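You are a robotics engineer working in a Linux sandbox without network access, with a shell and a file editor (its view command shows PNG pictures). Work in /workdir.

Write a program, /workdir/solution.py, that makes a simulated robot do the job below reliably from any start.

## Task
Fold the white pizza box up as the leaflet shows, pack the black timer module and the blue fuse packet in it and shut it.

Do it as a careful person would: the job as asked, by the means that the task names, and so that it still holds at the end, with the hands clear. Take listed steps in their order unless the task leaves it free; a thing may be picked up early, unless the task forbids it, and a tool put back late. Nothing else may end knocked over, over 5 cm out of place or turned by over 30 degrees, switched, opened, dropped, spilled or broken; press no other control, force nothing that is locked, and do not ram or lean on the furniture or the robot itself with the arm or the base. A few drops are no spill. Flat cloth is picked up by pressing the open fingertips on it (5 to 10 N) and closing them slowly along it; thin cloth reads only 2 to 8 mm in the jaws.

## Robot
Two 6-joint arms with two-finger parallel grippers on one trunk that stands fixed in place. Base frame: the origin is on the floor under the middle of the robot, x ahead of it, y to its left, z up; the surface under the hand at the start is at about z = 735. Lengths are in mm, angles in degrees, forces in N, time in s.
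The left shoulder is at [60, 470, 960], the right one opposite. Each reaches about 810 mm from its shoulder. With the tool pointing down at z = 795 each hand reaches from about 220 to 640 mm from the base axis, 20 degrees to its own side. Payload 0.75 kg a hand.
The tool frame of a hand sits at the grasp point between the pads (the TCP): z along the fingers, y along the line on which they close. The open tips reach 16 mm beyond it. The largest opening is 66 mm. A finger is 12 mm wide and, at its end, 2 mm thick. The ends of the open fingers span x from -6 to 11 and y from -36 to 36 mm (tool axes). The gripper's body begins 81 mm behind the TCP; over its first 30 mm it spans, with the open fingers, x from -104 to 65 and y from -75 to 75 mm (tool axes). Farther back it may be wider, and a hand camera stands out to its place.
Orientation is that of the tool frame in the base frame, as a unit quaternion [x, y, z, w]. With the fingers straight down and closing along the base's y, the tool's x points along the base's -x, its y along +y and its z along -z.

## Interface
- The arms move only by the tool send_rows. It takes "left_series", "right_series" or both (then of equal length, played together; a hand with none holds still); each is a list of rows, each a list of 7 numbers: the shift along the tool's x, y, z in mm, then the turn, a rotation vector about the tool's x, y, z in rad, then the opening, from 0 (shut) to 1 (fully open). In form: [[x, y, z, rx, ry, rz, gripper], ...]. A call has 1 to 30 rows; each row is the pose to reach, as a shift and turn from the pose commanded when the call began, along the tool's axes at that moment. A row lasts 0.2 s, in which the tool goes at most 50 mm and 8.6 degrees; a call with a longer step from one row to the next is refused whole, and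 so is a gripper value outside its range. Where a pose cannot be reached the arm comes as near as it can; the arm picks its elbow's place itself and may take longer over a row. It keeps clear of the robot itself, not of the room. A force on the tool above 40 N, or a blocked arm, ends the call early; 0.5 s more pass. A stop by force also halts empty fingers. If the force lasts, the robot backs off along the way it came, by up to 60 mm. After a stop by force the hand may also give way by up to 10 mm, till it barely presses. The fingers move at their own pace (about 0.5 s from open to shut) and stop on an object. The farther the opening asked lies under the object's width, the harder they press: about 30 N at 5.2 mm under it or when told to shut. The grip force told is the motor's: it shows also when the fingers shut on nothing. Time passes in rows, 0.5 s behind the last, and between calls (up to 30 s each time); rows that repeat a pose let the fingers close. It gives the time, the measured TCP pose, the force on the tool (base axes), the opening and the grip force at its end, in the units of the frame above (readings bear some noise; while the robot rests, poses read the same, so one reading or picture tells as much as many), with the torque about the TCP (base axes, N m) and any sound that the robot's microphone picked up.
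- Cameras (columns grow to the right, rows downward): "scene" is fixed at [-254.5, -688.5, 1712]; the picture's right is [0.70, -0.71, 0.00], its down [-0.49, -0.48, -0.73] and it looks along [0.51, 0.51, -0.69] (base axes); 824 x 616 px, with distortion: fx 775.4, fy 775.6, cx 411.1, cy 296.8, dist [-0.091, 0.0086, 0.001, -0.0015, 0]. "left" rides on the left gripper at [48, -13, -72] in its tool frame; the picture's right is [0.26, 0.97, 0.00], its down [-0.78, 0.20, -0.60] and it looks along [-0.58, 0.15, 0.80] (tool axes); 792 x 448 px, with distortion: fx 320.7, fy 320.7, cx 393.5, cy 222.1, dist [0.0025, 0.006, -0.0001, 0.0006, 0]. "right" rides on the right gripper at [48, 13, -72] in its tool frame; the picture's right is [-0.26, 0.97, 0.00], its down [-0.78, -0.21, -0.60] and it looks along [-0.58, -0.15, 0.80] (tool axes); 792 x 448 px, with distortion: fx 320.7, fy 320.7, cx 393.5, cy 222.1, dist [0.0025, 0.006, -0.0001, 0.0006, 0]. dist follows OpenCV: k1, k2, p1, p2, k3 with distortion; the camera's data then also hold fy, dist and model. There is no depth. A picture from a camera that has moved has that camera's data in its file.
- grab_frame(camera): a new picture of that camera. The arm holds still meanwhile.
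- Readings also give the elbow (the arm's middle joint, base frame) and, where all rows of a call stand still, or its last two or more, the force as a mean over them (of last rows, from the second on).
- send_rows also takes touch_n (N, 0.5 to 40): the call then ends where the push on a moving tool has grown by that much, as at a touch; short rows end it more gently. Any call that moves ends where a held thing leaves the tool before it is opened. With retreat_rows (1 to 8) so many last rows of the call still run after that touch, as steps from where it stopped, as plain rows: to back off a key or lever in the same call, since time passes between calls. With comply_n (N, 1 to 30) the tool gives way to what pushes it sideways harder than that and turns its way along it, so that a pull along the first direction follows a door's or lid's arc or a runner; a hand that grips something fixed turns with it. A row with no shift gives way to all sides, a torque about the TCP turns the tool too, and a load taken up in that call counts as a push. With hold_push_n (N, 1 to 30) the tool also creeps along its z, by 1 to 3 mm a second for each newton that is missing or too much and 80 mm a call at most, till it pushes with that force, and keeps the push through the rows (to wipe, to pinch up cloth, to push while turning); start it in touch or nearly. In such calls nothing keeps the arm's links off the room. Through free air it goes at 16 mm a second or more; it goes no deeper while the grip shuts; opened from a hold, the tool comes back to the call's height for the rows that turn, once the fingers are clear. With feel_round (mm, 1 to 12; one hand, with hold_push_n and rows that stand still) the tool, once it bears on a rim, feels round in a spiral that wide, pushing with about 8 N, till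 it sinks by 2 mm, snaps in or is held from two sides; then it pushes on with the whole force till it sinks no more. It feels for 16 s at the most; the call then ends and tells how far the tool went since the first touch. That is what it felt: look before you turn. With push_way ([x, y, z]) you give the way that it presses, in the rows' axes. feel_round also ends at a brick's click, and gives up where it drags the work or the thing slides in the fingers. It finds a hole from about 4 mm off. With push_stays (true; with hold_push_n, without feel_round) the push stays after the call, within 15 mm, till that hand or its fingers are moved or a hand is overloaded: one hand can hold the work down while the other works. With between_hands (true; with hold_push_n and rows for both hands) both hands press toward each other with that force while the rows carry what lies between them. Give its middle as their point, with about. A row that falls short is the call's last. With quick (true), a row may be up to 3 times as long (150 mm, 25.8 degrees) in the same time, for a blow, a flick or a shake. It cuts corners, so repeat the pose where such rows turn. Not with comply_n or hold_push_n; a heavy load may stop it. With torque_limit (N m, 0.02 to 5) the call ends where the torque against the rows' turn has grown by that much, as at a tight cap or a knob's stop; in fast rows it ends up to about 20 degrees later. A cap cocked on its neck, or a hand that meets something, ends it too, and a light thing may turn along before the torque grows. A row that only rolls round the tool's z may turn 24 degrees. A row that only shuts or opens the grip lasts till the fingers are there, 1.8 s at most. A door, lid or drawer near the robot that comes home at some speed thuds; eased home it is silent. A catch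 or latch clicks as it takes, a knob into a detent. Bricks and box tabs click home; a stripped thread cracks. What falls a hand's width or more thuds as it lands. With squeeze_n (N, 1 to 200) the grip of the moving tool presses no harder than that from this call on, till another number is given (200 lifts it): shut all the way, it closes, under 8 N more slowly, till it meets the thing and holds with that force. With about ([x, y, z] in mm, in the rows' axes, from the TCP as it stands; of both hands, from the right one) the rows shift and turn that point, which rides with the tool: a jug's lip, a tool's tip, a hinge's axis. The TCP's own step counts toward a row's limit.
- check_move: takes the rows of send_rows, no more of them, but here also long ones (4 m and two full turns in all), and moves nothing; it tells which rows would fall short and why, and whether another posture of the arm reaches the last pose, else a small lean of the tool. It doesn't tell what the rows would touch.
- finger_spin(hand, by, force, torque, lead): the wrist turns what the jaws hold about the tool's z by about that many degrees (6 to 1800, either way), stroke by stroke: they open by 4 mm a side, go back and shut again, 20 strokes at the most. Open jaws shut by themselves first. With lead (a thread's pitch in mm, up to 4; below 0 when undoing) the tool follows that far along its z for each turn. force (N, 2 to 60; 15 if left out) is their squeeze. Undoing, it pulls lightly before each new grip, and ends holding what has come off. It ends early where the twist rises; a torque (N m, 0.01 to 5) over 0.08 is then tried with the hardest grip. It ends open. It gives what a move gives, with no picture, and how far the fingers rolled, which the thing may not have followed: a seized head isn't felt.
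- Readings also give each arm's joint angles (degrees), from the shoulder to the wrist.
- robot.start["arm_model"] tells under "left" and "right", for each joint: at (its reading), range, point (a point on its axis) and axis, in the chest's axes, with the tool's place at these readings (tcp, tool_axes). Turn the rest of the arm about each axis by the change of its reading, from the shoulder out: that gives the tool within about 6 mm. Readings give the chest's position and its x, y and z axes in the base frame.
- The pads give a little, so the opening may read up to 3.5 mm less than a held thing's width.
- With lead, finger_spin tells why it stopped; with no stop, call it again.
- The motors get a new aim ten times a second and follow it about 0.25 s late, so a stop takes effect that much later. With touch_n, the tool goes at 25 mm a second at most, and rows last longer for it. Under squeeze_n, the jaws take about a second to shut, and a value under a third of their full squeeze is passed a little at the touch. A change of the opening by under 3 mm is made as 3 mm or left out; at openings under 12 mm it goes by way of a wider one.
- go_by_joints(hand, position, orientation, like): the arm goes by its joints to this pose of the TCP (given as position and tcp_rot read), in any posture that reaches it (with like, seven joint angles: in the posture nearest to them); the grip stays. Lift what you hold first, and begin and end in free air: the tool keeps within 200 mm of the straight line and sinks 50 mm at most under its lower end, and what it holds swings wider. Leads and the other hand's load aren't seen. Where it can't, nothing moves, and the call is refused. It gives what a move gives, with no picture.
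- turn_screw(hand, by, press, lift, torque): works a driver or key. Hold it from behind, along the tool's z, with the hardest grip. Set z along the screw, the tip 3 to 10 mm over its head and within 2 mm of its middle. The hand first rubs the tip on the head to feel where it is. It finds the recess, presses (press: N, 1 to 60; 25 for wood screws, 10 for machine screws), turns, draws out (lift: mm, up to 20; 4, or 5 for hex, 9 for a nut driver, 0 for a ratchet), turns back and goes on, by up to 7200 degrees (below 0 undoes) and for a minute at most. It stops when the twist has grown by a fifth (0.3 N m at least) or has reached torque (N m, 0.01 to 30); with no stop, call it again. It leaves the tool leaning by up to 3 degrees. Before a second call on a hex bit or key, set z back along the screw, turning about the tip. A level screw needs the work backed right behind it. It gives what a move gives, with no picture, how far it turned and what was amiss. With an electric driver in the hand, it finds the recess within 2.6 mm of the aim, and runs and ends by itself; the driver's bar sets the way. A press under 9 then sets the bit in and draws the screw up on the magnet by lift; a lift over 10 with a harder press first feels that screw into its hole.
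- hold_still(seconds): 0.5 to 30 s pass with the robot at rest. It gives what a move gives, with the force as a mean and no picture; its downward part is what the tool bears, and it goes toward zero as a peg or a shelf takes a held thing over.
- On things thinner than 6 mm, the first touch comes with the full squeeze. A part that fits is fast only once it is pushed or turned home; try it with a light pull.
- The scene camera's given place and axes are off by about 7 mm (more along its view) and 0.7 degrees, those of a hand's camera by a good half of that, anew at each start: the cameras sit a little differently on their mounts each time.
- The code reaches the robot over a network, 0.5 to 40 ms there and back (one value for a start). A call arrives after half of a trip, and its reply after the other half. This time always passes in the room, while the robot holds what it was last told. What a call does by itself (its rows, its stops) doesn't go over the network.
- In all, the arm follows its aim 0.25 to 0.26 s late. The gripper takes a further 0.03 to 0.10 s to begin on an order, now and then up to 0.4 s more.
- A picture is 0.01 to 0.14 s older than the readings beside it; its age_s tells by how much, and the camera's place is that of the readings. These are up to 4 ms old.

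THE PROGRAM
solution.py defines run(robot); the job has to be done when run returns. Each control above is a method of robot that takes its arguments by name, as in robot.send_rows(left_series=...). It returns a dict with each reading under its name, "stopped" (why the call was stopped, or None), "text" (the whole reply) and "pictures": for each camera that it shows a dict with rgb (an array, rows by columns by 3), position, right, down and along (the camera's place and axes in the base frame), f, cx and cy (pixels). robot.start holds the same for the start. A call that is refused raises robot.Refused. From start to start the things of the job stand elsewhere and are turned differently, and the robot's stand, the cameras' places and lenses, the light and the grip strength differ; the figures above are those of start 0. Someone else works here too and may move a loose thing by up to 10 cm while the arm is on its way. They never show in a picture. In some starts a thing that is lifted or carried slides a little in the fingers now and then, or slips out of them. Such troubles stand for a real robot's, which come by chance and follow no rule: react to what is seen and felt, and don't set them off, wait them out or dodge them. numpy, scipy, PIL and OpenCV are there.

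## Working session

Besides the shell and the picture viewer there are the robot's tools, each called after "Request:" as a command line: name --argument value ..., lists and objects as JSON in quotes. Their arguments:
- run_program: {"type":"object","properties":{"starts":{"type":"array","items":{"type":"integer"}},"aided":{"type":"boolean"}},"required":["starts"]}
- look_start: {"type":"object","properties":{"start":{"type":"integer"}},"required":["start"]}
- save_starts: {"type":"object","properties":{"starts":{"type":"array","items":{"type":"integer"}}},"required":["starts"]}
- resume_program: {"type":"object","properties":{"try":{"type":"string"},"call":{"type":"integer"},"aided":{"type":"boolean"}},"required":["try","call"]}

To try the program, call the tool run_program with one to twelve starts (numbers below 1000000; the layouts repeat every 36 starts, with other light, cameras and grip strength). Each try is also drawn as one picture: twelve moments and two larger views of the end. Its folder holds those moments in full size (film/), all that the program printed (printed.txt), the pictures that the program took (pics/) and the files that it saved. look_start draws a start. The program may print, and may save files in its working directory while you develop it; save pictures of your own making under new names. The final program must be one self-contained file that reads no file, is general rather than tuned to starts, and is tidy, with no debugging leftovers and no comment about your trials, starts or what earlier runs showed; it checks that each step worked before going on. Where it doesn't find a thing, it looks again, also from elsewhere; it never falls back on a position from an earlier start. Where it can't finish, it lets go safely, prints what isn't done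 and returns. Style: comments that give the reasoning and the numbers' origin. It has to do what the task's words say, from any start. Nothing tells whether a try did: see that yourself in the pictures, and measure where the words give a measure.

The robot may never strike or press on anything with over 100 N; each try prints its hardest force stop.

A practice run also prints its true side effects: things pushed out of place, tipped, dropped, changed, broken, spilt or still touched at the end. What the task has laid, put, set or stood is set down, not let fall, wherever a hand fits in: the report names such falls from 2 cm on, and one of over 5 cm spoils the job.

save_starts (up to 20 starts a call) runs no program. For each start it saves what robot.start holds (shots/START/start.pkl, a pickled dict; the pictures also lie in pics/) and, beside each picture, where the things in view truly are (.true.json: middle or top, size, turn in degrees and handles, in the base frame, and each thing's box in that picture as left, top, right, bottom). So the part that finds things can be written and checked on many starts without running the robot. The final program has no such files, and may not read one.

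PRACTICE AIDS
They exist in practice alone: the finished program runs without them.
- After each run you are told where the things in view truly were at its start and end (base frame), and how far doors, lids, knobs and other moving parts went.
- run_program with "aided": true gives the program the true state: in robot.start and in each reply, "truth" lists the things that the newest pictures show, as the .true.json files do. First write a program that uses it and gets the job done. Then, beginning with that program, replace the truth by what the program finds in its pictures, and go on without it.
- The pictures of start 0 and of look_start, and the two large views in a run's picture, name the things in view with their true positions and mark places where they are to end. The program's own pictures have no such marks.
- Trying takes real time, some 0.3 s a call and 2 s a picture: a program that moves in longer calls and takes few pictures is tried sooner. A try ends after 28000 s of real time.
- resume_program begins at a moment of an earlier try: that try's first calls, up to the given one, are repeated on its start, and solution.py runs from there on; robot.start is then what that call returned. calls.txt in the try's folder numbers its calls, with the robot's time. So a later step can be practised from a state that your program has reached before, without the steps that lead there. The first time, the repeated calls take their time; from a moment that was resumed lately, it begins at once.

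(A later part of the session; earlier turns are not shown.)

```bash
cd /workdir && cat src/a_math.py src/b_arm.py
```

```text
"""Fold the pizza box as the leaflet shows, pack the timer and the fuse packet, and shut it.

The hand cameras are first calibrated, together with the arms, on the flat blank. From then on the
program repeats one cycle: look, fit a hinged model of the box to the pictures, take the first step
of the leaflet that is still missing, slide the box to where both arms reach it, and do that step.
Lengths are in mm, angles in degrees, forces in N. The box's own axes are u (across), v (from the
front wall toward the lid) and h (up from the table).
"""
import re
from itertools import product

import cv2
import numpy as np
from scipy.ndimage import distance_transform_edt, map_coordinates, maximum_filter1d
from scipy.optimize import least_squares
from scipy.sparse import coo_matrix
from scipy.sparse.csgraph import dijkstra
from scipy.spatial.distance import cdist
from scipy.spatial.transform import Rotation

X, Y, Z = np.eye(3)
TABLE = 735.
norm = np.linalg.norm


class Trouble(Exception):
    """A move or a look did not go as planned."""


def unit(v):
    return v / norm(v, axis=-1, keepdims=True)


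def sind(a):
    return np.sin(np.radians(a))


def cosd(a):
    return np.cos(np.radians(a))


def atand(y, x):
    return np.degrees(np.arctan2(y, x))


def wrap(a):
    return (a + 180) % 360 - 180


def rmat(degrees):
    """Matrix of a rotation vector given in degrees."""
    return Rotation.from_rotvec(np.radians(degrees)).as_matrix()


def rvec(R):
    return np.degrees(Rotation.from_matrix(R).as_rotvec())


def Ry(a):
    return rmat(np.multiply.outer(a, Y))


def Rz(a):
    return rmat(np.multiply.outer(a, Z))


def frame(z, y):
    """Tool axes with the fingers along z that close as nearly along y as they can."""
    z = unit(z)
    y = unit(y - z * (y @ z))
    return np.column_stack([np.cross(y, z), y, z])


def leaning(way, tilt, y):
    """Tool axes with the fingers pointing down and, by `tilt`, along the level direction `way`."""
    return frame(way * sind(tilt) - Z * cosd(tilt), y)


def steps(start, end, size):
    """Evenly spaced values after `start` up to `end`, no more than `size` apart."""
    return np.linspace(start, end, int(abs(end - start) / size) + 2)[1:]


# ---------------------------------------------------------------- the arms
# Link lengths and joint ranges are those of robot.start["arm_model"]; its third joint is fixed.
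SHOULDER = {'left': np.array([60., 470, 960]), 'right': np.array([60., -470, 960])}
SIGN = {'left': -1, 'right': 1}
UPPER_ARM, FOREARM, HAND = np.array([59.5, 0, 300]), 300., 200.
LIMITS = np.array([[-170, -100, 6, -170, 0, -170], [170, 68, 174, 170, 120, 170]])
REACH = 588.    # shoulder to wrist; nearer to the full 605 the arm can no longer press
# The hand cameras' places and axes in the tool frame, as the pictures' own data give them.
MOUNT = {'left': (np.array([48.15, -12.8, -72.4]), rmat([-31.17, -24.01, 72.39])),
         'right': (np.array([48.2, 12.83, -73.5]), rmat([-25.67, -33.43, 100.87]))}
GIVE = np.array([.8, .25, .3, 1., .8, 3.])    # degrees that each joint yields per N m
OPEN = 66.
AMPLE = 25.    # more room than this is no better


def finger(side, width=OPEN):
    """Middle of the end of a finger's inner face, in the tool frame."""
    return np.array([3.25, side * width / 2, 15.9])


TIP = finger(0)


def low_corner(R):
    """Where the shut fingertips, 10 by 3 mm at their end, touch a level surface."""
    corners = TIP + np.array([[x, y, 0] for x in (-5, 5) for y in (-1.5, 1.5)])
    height = corners @ R[2]
    return corners[height < height.min() + .2].mean(0)


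def chain(hand, q):
    """Tool position and axes for six joint angles, and each joint's axis and a point on it."""
    s, shoulder = SIGN[hand], SHOULDER[hand]
    waist, lift, bend, roll, pitch, spin = rmat(np.array([s * Z, Y, Y, s * Z, Y, s * Z]) * q[:, None])
    elbow = shoulder + waist @ lift @ UPPER_ARM
    fore = waist @ lift @ bend
    wrist = elbow + FOREARM * fore[:, 2]
    R = fore @ roll @ pitch @ spin
    axes = np.array([s * Z, waist[:, 1], waist[:, 1], s * fore[:, 2], (fore @ roll)[:, 1], s * R[:, 2]])
    return wrist + HAND * R[:, 2], R, axes, np.array([shoulder, shoulder, elbow, wrist, wrist, wrist])


def solve(hand, p, R):
    """Elbow-up joint angles for any array of tool poses, and the reach that each needs."""
    d = p - HAND * R[..., 2] - SHOULDER[hand]
    reach, upper, kink = norm(d, axis=-1), norm(UPPER_ARM), atand(UPPER_ARM[0], UPPER_ARM[2])
    span = np.clip(reach, 50, upper + FOREARM - .5)
    waist = atand(d[..., 1], d[..., 0])
    lift = atand(np.hypot(d[..., 0], d[..., 1]), d[..., 2]) - kink
    lift -= np.degrees(np.arccos((upper ** 2 + span ** 2 - FOREARM ** 2) / (2 * upper * span)))
    bend = 180 + kink - np.degrees(np.arccos((upper ** 2 + FOREARM ** 2 - span ** 2) / (2 * upper * FOREARM)))
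    cw, sw, cp, sp = (f(a)[..., None] for a in (waist, lift + bend) for f in (cosd, sind))
    out = cw * R[..., 0, :] + sw * R[..., 1, :]
    mx, my, mz = cp * out - sp * R[..., 2, :], cw * R[..., 1, :] - sw * R[..., 0, :], sp * out + cp * R[..., 2, :]
    roll, spin = atand(my[..., 2], mx[..., 2]), atand(mz[..., 1], -mz[..., 0])
    pitch = np.degrees(np.arccos(np.clip(mz[..., 2], -1, 1)))
    s = SIGN[hand]
    return np.stack([s * waist, lift, bend, s * roll, pitch, s * spin], -1), reach


def joint_room(hand, p, R):
    """How far, in mm or degrees, each of an array of strokes stays inside reach and joint ranges,
    less a little for a wrist that has to turn far."""
    q, reach = solve(hand, p, R)
    q = np.unwrap(q, period=360, axis=-2)
    room = np.minimum(REACH - reach, np.minimum(q - LIMITS[0], LIMITS[1] - q).min(-1) - 8).min(-1)
    return np.minimum(room, AMPLE) - (np.abs(q[..., 3]) / 20 + np.abs(q[..., 5]) / 50).mean(-1)


# Balls (x, y, z, radius; tool frame) that cover the gripper's rail, motor, camera and wrist,
# and one finger, whose y counts from its inner face.
BODY = np.array([(x, y, -93, 20) for x in (-17, 17) for y in (-58, -29, 0, 29, 58)] + [
    (-82, 0, -120, 30), (-45, 0, -130, 22), (50, 0, -77, 22), (0, 0, -130, 30), (0, 0, -168, 32), (0, 0, -200, 36)], float)
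FINGER = np.array([(0, 17, -55, 24), (0, 11, -30, 16), (2, 6, -10, 10)], float)


def hand_balls(p, R, width):
    fingers = FINGER + [0, width / 2, 0, 0]
    balls = np.vstack([BODY, fingers, fingers * [1, -1, 1, 1]])
    balls[:, :3] = p + balls[:, :3] @ R.T
    return balls


def gaps(A, B):
    """Least distance between each of the sets of balls A and each of the sets B."""
    a, b = A.reshape(-1, 4), B.reshape(-1, 4)
    return (cdist(a[:, :3], b[:, :3]) - a[:, 3:] - b[:, 3]).reshape(*A.shape[:2], *B.shape[:2]).min((1, 3), initial=99)


class Pose:
    """Put the tool's point `at` on `point`, with these axes and this opening, and push with `load`."""

    def __init__(self, point, R, at=TIP, width=0., load=np.zeros(3)):
        self.point, self.R, self.at, self.width, self.load = point, R, at, width, load
        self.p = point - R @ at

    def but(self, shift=0., **changes):
        given = dict(point=self.point + shift, R=self.R, at=self.at, width=self.width, load=self.load)
        return Pose(**{**given, **changes})

    def slack(self, shift=0., **changes):
        return self.but(shift, load=np.zeros(3), **changes)

    def balls(self):
        return hand_balls(self.p, self.R, self.width)


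class Arm:
    """One arm, commanded in true poses.

    The readings are off by fixed errors, held in `cal`: six joint offsets, the camera mount's shift
    and turn, and the shoulder's shift and tilt.
    """

    def __init__(self, bot, hand):
        self.bot, self.hand, self.cal = bot, hand, np.zeros(17)
        self.forget()

    def read(self, name):
        return np.array(self.bot.reply[f'{self.hand}_{name}'], float)

    @property
    def q(self):
        return np.delete(self.read('joint angles'), 2)

    @property
    def width(self):
        return float(self.read('grip_width'))

    def tool(self, q=None, cal=None):
        """True position and axes of the tool at these joint readings."""
        q, cal = self.q if q is None else q, self.cal if cal is None else cal
        p, R = chain(self.hand, q + cal[:6])[:2]
        tilt, shoulder = rmat([*cal[15:], 0]), SHOULDER[self.hand]
        return shoulder + cal[12:15] + tilt @ (p - shoulder), tilt @ R

    def camera(self, q=None, cal=None):
        cal = self.cal if cal is None else cal
        (p, R), (place, axes) = self.tool(q, cal), MOUNT[self.hand]
        return p + R @ (place + cal[6:9]), R @ rmat(cal[9:12]) @ axes

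    def balls(self, poses):
        """For each pose, balls that cover the hand and the front half of the forearm."""
        out = []
        for pose in poses:
            elbow, wrist = chain(self.hand, self.joints_for(pose))[3][2:4]
            out.append(np.vstack([pose.balls(), [[*(wrist + (elbow - wrist) * t), 36] for t in (.15, .3, .45)]]))
        return np.array(out)

    def point(self, at=TIP):
        p, R = self.tool()
        return p + R @ at

    def joints_for(self, pose, like=None):
        tilt, shoulder = rmat([*self.cal[15:], 0]), SHOULDER[self.hand]
        q = solve(self.hand, shoulder + tilt.T @ (pose.p - self.cal[12:15] - shoulder), tilt.T @ pose.R)[0] - self.cal[:6]
        if like is None:
            return q
        wrists = like + wrap(np.array([q, q * [1, 1, 1, 1, -1, 1] + [0, 0, 0, 180, -2 * self.cal[4], 180]]) - like)
        return wrists[np.abs(wrists - like).sum(1).argmin()]

    def aim(self, q, pose):
        """Joint aims that bring the soft arm to q under its weight and load, and each joint's friction lag.

        The factors are degrees per metre of lever, fitted to the readings of moves through free air.
        """
        p, R, axes, points = chain(self.hand, q)

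        def lever(x):
            return np.cross(axes, (x - points) / 1000)
        elbow, wrist, hand = (-lever(x)[:, 2] for x in (points[2], points[3], points[3] + R @ [-25, 0, 100]))
        sag = elbow * [0, 1.44, 0, 0, 0, 0] + wrist * [0, -.2, 1.05, 0, 0, 0] + hand * [0, 2, 1, 6.2, 3.3, 0]
        lag = np.array([.25, .18 + 1.15 * abs(hand[1]), .5, .16, .18, .33])
        return q - sag + GIVE * (lever(p + R @ pose.at) @ pose.load), lag

    def forget(self, width=None):
        """Take the arm's present pose as its goal."""
        self.goal = Pose(self.point(), self.tool()[1], TIP, self.width if width is None else width)
        self.last_aim = self.aim(self.q, self.goal)[0]
        self.heading, self.trim = np.zeros(6), np.zeros(6)
        self.sent = chain(self.hand, self.last_aim)[:2]

    def commands(self, poses):
        """The poses to command, in the frame of the readings; each joint is led by its friction lag."""
        out, q = [(*self.sent, self.goal.width)], self.q
        for pose in poses:
            q = self.joints_for(pose, q)
            aim, lag = self.aim(q, pose)
            self.heading = np.clip(self.heading + (aim - self.last_aim) / .08, -1, 1)
            self.last_aim, self.goal = aim, pose
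            out.append((*chain(self.hand, aim + lag * self.heading + self.trim)[:2], pose.width))
        return out

    def rows(self, commands):
        (p0, R0), self.sent = self.sent, commands[-1][:2]
        return [[*(R0.T @ (p - p0)).tolist(), *np.radians(rvec(R0.T @ R)).tolist(), float(np.clip(width / OPEN, 0, 1))]
                for p, R, width in commands]

    def settle(self):
        """Nudge the joints that friction has left short, till the point is within 1 mm of its goal."""
        for _ in range(3):
            if norm(self.point(self.goal.at) - self.goal.point) < 1:
                return
            error = self.joints_for(self.goal, self.q) - self.q
            off = np.abs(error) > .09
            self.trim += np.where(off & (np.sign(error) * self.heading > .9), np.clip(error, -.5, .5), 0)
            self.heading = np.where(off, np.sign(error), self.heading)
            Path(self).wait(1).play()


class Path(list):
    """Poses for one arm, one for each row of 0.2 s."""

    def __init__(self, arm):
        super().__init__()
        self.arm = arm

    @property
    def end(self):
        return self[-1] if self else self.arm.goal

    def through(self, poses):
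        self.extend(poses)
        return self

    def wait(self, rows):
        return self.through([self.end] * rows)

    def to(self, pose, rows=None):
        """Straight to a pose, by default at 25 mm and 5.5 degrees a row."""
        start = self.end
        a, turn = start.p + start.R @ pose.at, rvec(start.R.T @ pose.R)
        rows = rows or 1 + int(max(norm(pose.point - a) / 25, norm(turn) / 5.5))
        return self.through(Pose(a + (pose.point - a) * t, start.R @ rmat(turn * t), pose.at, pose.width,
                                 start.load + (pose.load - start.load) * t) for t in np.arange(1, rows + 1) / rows)

    def by(self, shift, rows=None, **changes):
        return self.to(self.end.slack(shift, **changes), rows)

    def relax(self):
        return self.by(0, 2)

    def over(self, pose, height):
        """Up to `height`, across by the joints, and down. The wrist turns at the end of the way that is
        nearer to the arm's own side, where it has room."""
        arm = self.arm
        arm.trim[:] = 0
        a, b = (x.slack(Z * max(0, TABLE + height - (x.p + x.R @ TIP)[2])) for x in (self.end, pose))
        if a.p[2] > self.end.p[2] + 1:
            self.to(a)
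        q0, q1 = arm.joints_for(a, arm.q), arm.joints_for(b)
        early = (a.p[1] - b.p[1]) * SIGN[arm.hand] < 0
        rows = 1 + int(max(norm(b.p - a.p) / 36, np.abs(q1 - q0)[3:].max() / 5.5))
        for t in np.arange(1, rows + 1) / rows:
            wrist = min(1, t / .75) if early else max(0, (t - .25) / .75)
            p, R = arm.tool(q0 + (q1 - q0) * np.repeat([t, wrist], 3))
            self.append(Pose(p + Z * max(0, a.p[2] + (b.p[2] - a.p[2]) * t - p[2]), R, np.zeros(3), pose.width))
        return self.to(pose.slack())

    def play(self, *others, **options):
        self.arm.bot.play([path for path in (self, *others) if path], **options)


class Bot:
    def __init__(self, robot):
        self.robot, self.reply, self.heard, self.laden = robot, dict(robot.start), '', False
        self.arms = self.left, self.right = Arm(self, 'left'), Arm(self, 'right')
        self.restate()

    def other(self, arm):
        return self.right if arm is self.left else self.left

    def call(self, control, **arguments):
        try:
            reply = getattr(self.robot, control)(**arguments)
        except self.robot.Refused as refusal:
            raise Trouble(f'{control} was refused: {refusal}')
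        self.reply.update(reply)
        self.heard += str(reply.get('heard', ''))
        return reply

    def hold(self, seconds):
        self.call('hold_still', seconds=seconds)

    def restate(self):
        """Rows count from the commanded pose, which is unknown at the start and after a stop, so set it anew."""
        for arm in self.arms:
            try:
                self.call('go_by_joints', hand=arm.hand, position=arm.sent[0].tolist(),
                          orientation=Rotation.from_matrix(arm.sent[1]).as_quat().tolist(),
                          like=np.insert(arm.q, 2, 0).tolist())
            except Trouble:
                arm.sent = arm.read('position'), Rotation.from_quat(arm.read('tcp_rot')).as_matrix()

    def spacing(self, paths):
        """Distance between the arms for each pose of the left one and each of the right one."""
        own = {path.arm: path for path in paths}
        return gaps(*(arm.balls([arm.goal, *own.get(arm, ())]) for arm in self.arms))

    def travel(self, goals, height):
        """Take arms to their goals. The robot's own check lets the hands touch, so where they would pass
        within 20 mm one of them waits, or both go round by their own sides."""
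        options = []
        for wide in (0, 60, 130):
            paths = [Path(arm) for arm in self.arms]
            for arm, path in zip(self.arms, paths):
                if arm in goals and wide:
                    side, lift = -SIGN[arm.hand] * wide * Y, max(0, TABLE + height - path.end.point[2])
                    path.by(Z * lift).by(side).over(goals[arm].slack(side + Z * max(0, TABLE + height - goals[arm].point[2])), height)
                if arm in goals:
                    path.over(goals[arm], height)
            spacing, rows = self.spacing(paths), np.arange(sum(map(len, paths)) + 1)
            for waits in ((0, 0), (7, 0), (0, 7), (len(paths[1]), 0), (0, len(paths[0]))):
                least = spacing[tuple(np.clip(rows - wait, 0, len(path)) for wait, path in zip(waits, paths))].min()
                options.append((least, [Path(path.arm).wait(wait).through(path).wait(1) for wait, path in zip(waits, paths) if path]))
                if least > min(20, spacing[0, 0] - 1, spacing[-1, -1] - 1):
                    return self.play(options[-1][1])
        self.play(max(options, key=lambda option: option[0])[1])

    def play(self, paths, **options):
        """Play paths together, with rows split where they would exceed the robot's 50 mm or 8.6 degrees."""
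        length, spacing = max(map(len, paths), default=0), self.spacing(paths)
        if spacing[tuple(np.minimum(np.arange(length + 1), n - 1) for n in spacing.shape)].min() < min(4, spacing[0, 0] - 1):
            raise Trouble('the arms would touch')
        coarse = {path.arm: path.arm.commands(path.wait(length - len(path))) for path in paths}
        fine = {arm: [] for arm in coarse}
        for i in range(length):
            moves = {arm: (c[i + 1][0] - c[i][0], rvec(c[i][1].T @ c[i + 1][1])) for arm, c in coarse.items()}
            parts = 1 + int(max(max(norm(shift) / 46, norm(turn) / 8) for shift, turn in moves.values()))
            for arm, (shift, turn) in moves.items():
                (p, R, _), width = coarse[arm][i], coarse[arm][i + 1][2]
                fine[arm] += [(p + shift * t, R @ rmat(turn * t), width) for t in np.arange(1, parts + 1) / parts]
        done, length = 0, max(map(len, fine.values()), default=0)
        while done < length:
            series = {f'{arm.hand}_series': arm.rows(commands[done:done + 30]) for arm, commands in fine.items()}
            reply = self.call('send_rows', **series, **options)
            faults = [text for key, text in reply.items() if 'out of reach' in key or key == 'stopped' and text]
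            if not faults:
                done += 30
            elif len(faults) == 1 and 'left the tool' in faults[0] and not self.laden:
                # Card that slides off a finger stops the call too; whatever matters is checked by the caller.
                done += min(int(re.search(r'row (\d+)', faults[0])[1]), length - done)
                for arm, commands in fine.items():
                    arm.sent = commands[done - 1][:2]
                self.restate()
            else:
                for arm in self.arms:
                    arm.forget(arm.goal.width)
                self.restate()
                raise Trouble(faults[0])
```

```bash
cd /workdir && cat src/c_box.py src/d_vision.py
```

```text
# ---------------------------------------------------------------- the box
def both_halves(points):
    return points + [(-u, v) for u, v in points[::-1]]


# The flat blank in (u, v), measured in close pictures. For each panel: the panel that it hangs on,
# the middle of that crease, the direction from the crease to the free edge, and the outline.
CARD = 3.
PANELS = {
    'base': (None, (0, 0), (0, 0), both_halves([(91.5, -61.5), (91.5, 61.5)])),
    'front': ('base', (0, -61.5), (0, -1), both_halves([(92.8, -104.5), (92.8, -61.5)])),
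    'top': ('front', (0, -104.5), (0, -1), both_halves([(88.9, -111.3), (88.9, -104.5)])),
    'inner': ('top', (0, -111.3), (0, -1), both_halves(
        [(33, -152.3), (34, -155.3), (67, -155.3), (68, -152.3), (85.4, -152.3), (88.5, -111.3)])),
    'back': ('base', (0, 61.5), (0, 1), both_halves([(91.45, 61.5), (91.45, 104.7)])),
    'lid': ('back', (0, 104.7), (0, 1), both_halves([(87.9, 104.7), (87.9, 217.7)])),
    'flap': ('lid', (0, 217.7), (0, 1), both_halves([(82.3, 217.7), (70.8, 252.2)]))}
PANELS.update({
    name + tag: (parent, (s * crease[0], crease[1]), (s * way[0], way[1]), [(s * u, v) for u, v in outline][::s])
    for s, tag in ((-1, '-'), (1, '+')) for name, parent, crease, way, outline in (
        ('side', 'base', (91.5, 0), (1, 0), [(91.5, -58.4), (134.3, -58.4), (134.3, 58.4), (91.5, 58.4)]),
        ('front ear', 'side' + tag, (113.3, -58.2), (0, -1),
         [(94.5, -114.1), (122.3, -114.1), (132.2, -94), (132.2, -58.2), (94.5, -58.2)]),
        ('back ear', 'side' + tag, (113.3, 58.2), (0, 1),
         [(94.5, 58.2), (132.3, 58.2), (132.3, 88.5), (122.5, 108.4), (94.5, 108.4)]),
        ('wing', 'lid', (86.9, 173), (1, 0),
         [(86.9, 110.3), (94, 111.5), (100.6, 116.2), (109.3, 126.3), (116.3, 137.9), (121.9, 149.5),
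          (121.9, 197.3), (86.9, 211.2)]))})
SLOTS = [[(u, -52.8), (u + 36.6, -52.8), (u + 36.6, -57.45), (u, -57.45)] for u in (-68.5, 31.9)]
NAMES = list(PANELS)
PARENT = [NAMES.index(parent) if parent else -1 for parent, *_ in PANELS.values()]
CREASE = np.array([[*panel[1], 0.] for panel in PANELS.values()])
AXIS = np.array([[way[1], -way[0], 0.] for _, _, way, _ in PANELS.values()])
WALL = 46.    # height of the rolled front wall


def family(i):
    """A panel and all those that it hangs on."""
    return [i] + family(PARENT[i]) if i >= 0 else []


CARRIES = np.array([[j in family(i) for i in range(len(NAMES))] for j in range(len(NAMES))])


def covers(name, point, margin=0.):
    return cv2.pointPolygonTest(np.float32(PANELS[name][3]), (float(point[0]), float(point[1])), True) > -margin


def panel_points():
    """Points about 10 mm apart all over the card, and the panel of each."""
    found = []
    for i, name in enumerate(NAMES):
        low, high = np.min(PANELS[name][3], 0), np.max(PANELS[name][3], 0)
        grid = product(*(np.linspace(a, b, int((b - a) / 11) + 2) for a, b in zip(low, high)))
        found += [(u, v, 0, i) for u, v in grid if covers(name, (u, v), 2)]
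    return np.array(found)[:, :3], np.array(found)[:, 3].astype(int)


POINTS, POINT_PANEL = panel_points()


class Box:
    """Where the base lies (x, y, yaw) and how far each crease is folded."""

    def __init__(self, place=(0, 0, 0), angles=()):
        self.place = np.array(place, float)
        self.angle = {**dict.fromkeys(NAMES, 0.), **dict(angles)}
        self.R, self.origin = Rz(self.place[2]), np.array([*self.place[:2], 0])
        self.U, self.V = self.R.T[:2]

    def but(self, angles=(), place=None):
        return Box(self.place if place is None else place, {**self.angle, **dict(angles)})

    def at(self, u, v, h=0.):
        return self.origin + self.R @ [u, v, TABLE + h]

    def local(self, point):
        return (point - self.at(0, 0)) @ self.R

    def placed(self, pose):
        """A pose worked out for a box at the origin, carried over to this one."""
        return pose.but(point=self.origin + self.R @ pose.point, R=self.R @ pose.R, load=self.R @ pose.load)

    def frames(self):
        """For every panel the turn and shift that take (u, v, 0) of the blank to its middle plane."""
        R, t = rmat(AXIS * np.array([self.angle[name] for name in NAMES])[:, None]), np.zeros((len(NAMES), 3))
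        R[0], t[0] = self.R, self.at(0, 0, CARD / 2)
        for i, parent in list(enumerate(PARENT))[1:]:
            R[i] = R[parent] @ R[i]
            t[i] = t[parent] + (R[parent] - R[i]) @ CREASE[i]
        return R, t

    def on(self, name, u, v, side=0):
        """A point of a panel, on its inner face (side 1) or outer face (-1), and the panel's axes."""
        R, t = (part[NAMES.index(name)] for part in self.frames())
        return t + R @ [u, v, side * CARD / 2], R

    def crease(self, name):
        """Middle of a crease, the way its panel points when unfolded, and the panel's depth."""
        parent, crease, way, outline = PANELS[name]
        point, R = self.on(parent, *crease)
        return point, R @ [*way, 0], ((np.array(outline) - crease) @ way).max()

    def points(self):
        R, t = self.frames()
        return t[POINT_PANEL] + np.einsum('nij,nj->ni', R[POINT_PANEL], POINTS)

    def standing(self):
        """Small balls that cover whatever stands up from the table."""
        points = self.points()
        return np.insert(points[points[:, 2] > TABLE + 8], 3, 3., axis=1)


# ---------------------------------------------------------------- seeing the box
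class View:
    """A picture, with the camera's position p and axes R (right, down, along)."""

    def __init__(self, picture, p=None, R=None):
        self.picture, self.rgb = picture, np.float32(picture['rgb'])
        self.p = np.array(picture['position'], float) if p is None else p
        self.R = np.column_stack([picture[axis] for axis in ('right', 'down', 'along')]) if R is None else R
        grey = cv2.GaussianBlur(self.rgb.mean(2), (0, 0), .6)
        self.white = max(np.percentile(grey, 98), 150)
        # Logarithms, so that an edge counts the same in shadow. Brown cut edges are darkest in blue.
        self.bright, self.blue = np.log(grey + 8), np.log(cv2.GaussianBlur(self.rgb[..., 2], (0, 0), .6) + 8)
        # The robot is black and, unlike a cut edge or a slot, broad.
        robot = cv2.morphologyEx(np.uint8(grey < .3 * self.white), cv2.MORPH_OPEN, np.ones((9, 9), np.uint8))
        self.clear = 1 - cv2.dilate(robot, np.ones((11, 11), np.uint8))

    def project(self, points):
        x, y, depth = np.moveaxis((points - self.p) @ self.R, -1, 0)
        x, y = (np.clip(c / np.maximum(depth, 1), -1.6, 1.6) for c in (x, y))
        (k1, k2, p1, p2, k3), r2, lens = self.picture['dist'], x * x + y * y, self.picture
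        radial = 1 + r2 * (k1 + r2 * (k2 + r2 * k3))
        return np.stack([lens['f'] * (x * radial + 2 * p1 * x * y + p2 * (r2 + 2 * x * x)) + lens['cx'],
                         lens['fy'] * (y * radial + 2 * p2 * x * y + p1 * (r2 + 2 * y * y)) + lens['cy']], -1)

    def sees(self, pixels):
        return sample(self.clear, pixels, 0, 'constant') > 0


def sample(image, pixels, order=1, mode='nearest'):
    return map_coordinates(image, [pixels[..., 1], pixels[..., 0]], order=order, mode=mode)


def outline_points():
    """Points 6 mm apart along all outlines: panel, (u, v, 0), outward direction, and the panel whose
    crease runs there (-1 on a cut edge)."""
    found = []
    for i, ring in [*enumerate(panel[3] for panel in PANELS.values()), *((0, slot) for slot in SLOTS)]:
        joined = [j for j in range(len(NAMES)) if i == PARENT[j] or j == PARENT[i]] if ring not in SLOTS else []
        for a, b in zip(np.array(ring), np.roll(ring, -1, 0)):
            out, count = unit(np.array([b[1] - a[1], a[0] - b[0]])), int(norm(b - a) / 6)
            for point in (a + (b - a) * (k + .5) / count for k in range(count)):
                crease = max((max(i, j) for j in joined if covers(NAMES[j], point + out)), default=-1)
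                found.append((i, *point, 0, *out, 0, crease))
    found = np.array(found)
    return found[:, 0].astype(int), found[:, 1:4], found[:, 4:7], found[:, 7].astype(int)


EDGE_PANEL, EDGE_POINT, EDGE_OUT, EDGE_CREASE = outline_points()
CORNER = np.array([-140, -160])    # (u, v) of the first cell of the 1 mm masks of the panels
MASKS = np.array([cv2.fillPoly(np.zeros((420, 281), np.uint8), [np.int32(np.round(panel[3] - CORNER))], 1)
                  for panel in PANELS.values()], bool)


def card_on_ray(eye, points, R, t):
    """For every panel and point: how far behind the point the line of sight meets that panel (nan: nowhere)."""
    eyes, rays = np.einsum('pi,pij->pj', eye - t, R), unit(points - eye) @ R
    far = -eyes[:, 2:] / np.where(np.abs(rays[..., 2]) < 1e-6, 1e-6, rays[..., 2])
    cell = np.clip(eyes[:, None, :2] + far[..., None] * rays[..., :2] - CORNER + .5, 0, [280, 419]).astype(int)
    met = MASKS[np.arange(len(R))[:, None], cell[..., 1], cell[..., 0]]
    return np.where(met, far - norm(points - eye, axis=1), np.nan)


class Edges:
    """The edges that a view should show of a box, and how the picture answers across each of them.

    A face that looks up is lit, so its border is a step from bright to darker. Of a steep panel the
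    cut edge itself is seen, as a dark line.
    """

    def __init__(self, view, box, reach, panels=None):
        pick = np.arange(len(EDGE_PANEL)) if panels is None else np.flatnonzero(panels[EDGE_PANEL])
        (R, t), panel, crease = box.frames(), EDGE_PANEL[pick], EDGE_CREASE[pick]
        middle = t[panel] + np.einsum('nij,nj->ni', R[panel], EDGE_POINT[pick])
        out, inner, eye = np.einsum('nij,nj->ni', R[panel], EDGE_OUT[pick]), R[panel, :, 2], unit(view.p - middle)
        facing, cut = (eye * inner).sum(1), (eye * out).sum(1)
        face = inner * np.sign(facing)[:, None]
        step = (face[:, 2] > .45) & (np.abs(facing) > .3)
        points = middle + face * step[:, None] * CARD / 2
        ridge = (facing < 0) & (face[:, 2] > .8) & (np.array([box.angle[name] for name in NAMES])[crease] > 60)
        points += out * (crease >= 0)[:, None] * CARD / 2
        other = np.arange(len(NAMES))[:, None] != panel
        ahead, beyond = (np.where(other, card_on_ray(view.p, points + out * d, R, t), np.nan) for d in (-1, 3.5))
        pixel, scale = view.project(points), view.picture['f'] / norm(view.p - points, axis=1)
        along = view.project(points + np.cross(inner, out)) - pixel
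        good = view.sees(pixel) & (norm(along, axis=1) > .4 * scale) & ~(ahead < -3).any(0) & ~(beyond < -5).any(0)
        good &= np.where(crease >= 0, ridge, np.where(step, np.isnan(beyond).all(0) | (cut > .6), cut > .4))
        self.view, self.panel, self.points = view, panel[good], points[good]
        self.pixel, along, step = pixel[good], along[good], step[good]
        across = unit(along[:, ::-1] * [1, -1])
        across *= np.sign(((view.project(self.points + out[good]) - self.pixel) * across).sum(1))[:, None]
        # Pixels that an edge moves across itself for each mm that its point moves along x, y and z.
        self.gain = np.column_stack([((view.project(self.points + d) - self.pixel) * across).sum(1) for d in (X, Y, Z)])
        self.across, self.offsets = across, np.arange(-reach, reach + .1, .5)
        line = self.pixel[:, None] + across[:, None] * self.offsets[:, None]
        half = np.where(step, 1.1, cut[good] * scale[good] * CARD / 2 + 1.3)[:, None, None] * across[:, None]

        def profile(image, rows, side):
            """Averaged over 6 mm of edge, about the pitch of the flutes that show in a cut."""
            return sum(sample(image, (line + side * half + along[:, None] * d)[rows]) for d in (-2.2, 0, 2.2)) / 3
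        contrast = np.zeros(line.shape[:2])
        contrast[step] = profile(view.bright, step, -1) - profile(view.bright, step, 1)
        before, centre, after = (profile(view.blue, ~step, side) for side in (-1, 0, 1))
        contrast[~step] = .7 * np.minimum(before, after) + .15 * (before + after) - centre
        self.answer = np.maximum(contrast, 0) / (np.abs(contrast) + .2) * view.sees(line)

    def peaks(self):
        """Strength and exact offset of the local maxima of the answers."""
        a, b, c = self.answer[:, :-2], self.answer[:, 1:-1], self.answer[:, 2:]
        strength = np.where((b > a) & (b >= c), np.maximum(b - .2, 0), 0)
        return strength, self.offsets[1:-1] + np.clip(.25 * (c - a) / np.maximum(2 * b - a - c, 1e-6), -.25, .25)

    def confirmed(self):
        """Which edges the picture shows within about a pixel of where they should be."""
        strength, offset = self.peaks()
        return ((strength > .12) & (np.abs(offset) < 1.3)).any(1)

    def by_box(self, box):
        """Pixels that each edge moves per mm or degree of x, y, yaw and each crease."""
        R, t = box.frames()
        axes, hinges = np.einsum('pij,pj->pi', R, AXIS), t + np.einsum('pij,pj->pi', R, CREASE)
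        axes[0] = Z
        swing = np.radians(np.cross(axes[:, None], self.points - hinges[:, None]))
        return np.column_stack([self.gain[:, :2], ((swing * self.gain).sum(2) * CARRIES[:, self.panel]).T])

    def by_camera(self):
        return -np.column_stack([self.gain, np.radians(np.cross(self.points - self.view.p, self.gain))])


def fit_edges(edges, slopes, prior, spread, widths):
    """The change of parameters that lays the edges on nearby peaks, looked for in narrowing windows,
    and its information matrix. `prior` and `spread` are what is expected of that change."""
    strength, offset = (np.vstack(part) for part in zip(*(e.peaks() for e in edges)))
    change, pull = np.zeros(len(prior)), np.diag(1 / np.square(spread))
    for width in np.repeat(widths, 3):
        weight = strength * np.exp(-.5 * ((offset - (slopes @ change)[:, None]) / width) ** 2)
        total = weight.sum(1) + 1e-9
        trust = slopes.T * total / (total + .1) / max(width, 1) ** 2
        information = trust @ slopes + pull
        change = np.linalg.solve(information, trust @ ((weight * offset).sum(1) / total) + pull @ prior)
    return change, information


def search_place(views, box, shift, turn, blur, panels=None):
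    """The best place for the box on a grid of shifts and turns, forgiving `blur` pixels."""
    edges = [Edges(view, box, 1.2 * shift + 3 * turn, panels) for view in views]
    answer = maximum_filter1d(np.vstack([e.answer for e in edges]), int(4 * blur) + 1, axis=1)
    slopes = np.vstack([e.by_box(box)[:, :3] for e in edges])
    shifts = np.arange(-(shift // (1.5 * blur)), shift // (1.5 * blur) + 1) * 1.5 * blur
    grid = np.array(list(product(shifts, shifts, np.linspace(-turn, turn, 2 * int(turn / blur * 1.5) + 1))))
    scores = np.zeros(len(grid))
    for slope, row in zip(slopes, answer):
        scores += np.interp(grid @ slope, edges[0].offsets, row, 0, 0)
    return box.but(place=box.place + grid[scores.argmax()])


def search_angles(views, box, name, choices):
    """Of several sets of angles, the one whose edges the pictures show best."""
    def score(angles):
        panels = CARRIES[NAMES.index(name)]
        shown = sum((Edges(view, box.but(angles), 1., panels).answer.max(1) - .3).sum() for view in views)
        return shown - sum(abs(a - box.angle[n]) for n, a in angles.items()) / 60
    return box.but(max(choices, key=score))


def refine(views, box, spread, widths, place_spread=(20, 20, 10)):
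    """Fit place and creases together; `spread` tells how far each crease may be from where it is."""
    expected = np.array([*box.place, *(box.angle[name] for name in NAMES[1:])])
    state, spread = expected.copy(), [*place_spread, *(spread.get(name, 1.5) for name in NAMES[1:])]
    for window in (widths, (1, .7)):
        edges = [Edges(view, box, 2 * widths[0] + 2) for view in views]
        state += fit_edges(edges, np.vstack([e.by_box(box) for e in edges]), expected - state, spread, window)[0]
        box = Box(state[:3], zip(NAMES[1:], state[3:]))
    return box


def agreement(views, box):
    """For each panel, how many of its edge points the views confirm and how many they should."""
    edges = [Edges(view, box, 2) for view in views]
    panel, confirmed = np.concatenate([e.panel for e in edges]), np.concatenate([e.confirmed() for e in edges])
    return np.bincount(panel, confirmed, len(NAMES)), np.bincount(panel, minlength=len(NAMES))


def locate_camera(view, box, doubt):
    """Move a view's camera, which may be off by `doubt` mm at the box, till the box fits the picture.
    Returns the information matrix of its shift and turn."""
    found = search_place([view], box, doubt, doubt / 9, 1 + doubt / 20)
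    view.p, view.R = box.origin + box.R @ found.R.T @ (view.p - found.origin), box.R @ found.R.T @ view.R
    for widths in ((3 + doubt / 12, 4, 3), (3, 2, 1.4), (1, .7)):
        edges = Edges(view, box, 2 * widths[0] + 2)
        change, information = fit_edges([edges], edges.by_camera(), np.zeros(6), [30] * 3 + [5] * 3, widths)
        view.p, view.R = view.p + change[:3], rmat(change[3:]) @ view.R
    return information


def fit_creases(views, box, names):
    """Look for these creases over their whole range, and for any other whose panel is not where it was."""
    for _ in range(2):
        for name in sorted(names, key=NAMES.index):
            box = search_angles(views, box, name, [{name: a} for a in np.arange(-4, 140, 2 if name in ('back', 'lid') else 4)])
        box = refine(views, box, {**dict.fromkeys(NAMES, 2.5), **dict.fromkeys(names, 6)}, (2.5, 1.6))
        confirmed, expected = agreement(views, box)
        names = {NAMES[j] for i in np.flatnonzero((expected >= 6) & (confirmed < .5 * expected)) for j in family(i)[:-1]}
        if not names:
            break
    return box


def track(views, box, result):
    """The box that the views show, given the last one and the angles that some creases should have now.

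    The search spreads out from the last place, since the box may have slipped or been moved.
    """
    shifts = np.array(list(product(range(-110, 111, 55), range(-110, 111, 55), (0, -22, 22))))
    shifts, found = shifts[np.argsort(norm(shifts * [1, 1, 2], axis=1))], []

    def share(candidate):
        confirmed, expected = (n.sum() for n in agreement(views, candidate))
        return confirmed / max(expected, 50)
    for group in (shifts[:1], shifts[1:19], shifts[19:]):
        guesses = [refine(views, search_place(views, box.but(angles, box.place + shift), 36, 13, 2.5), dict.fromkeys(result, 8), (4, 3, 2))
                   for shift in group for angles in ([result, {}] if result else [{}])]
        for guess in sorted(guesses, key=share, reverse=True)[:2]:
            found.append(fit_creases(views, guess, result))
        if max(map(share, found)) > .75:
            break
    best = max(found, key=share)
    return best.but(place=(*best.place[:2], wrap(best.place[2]))) if share(best) > .6 else None
```

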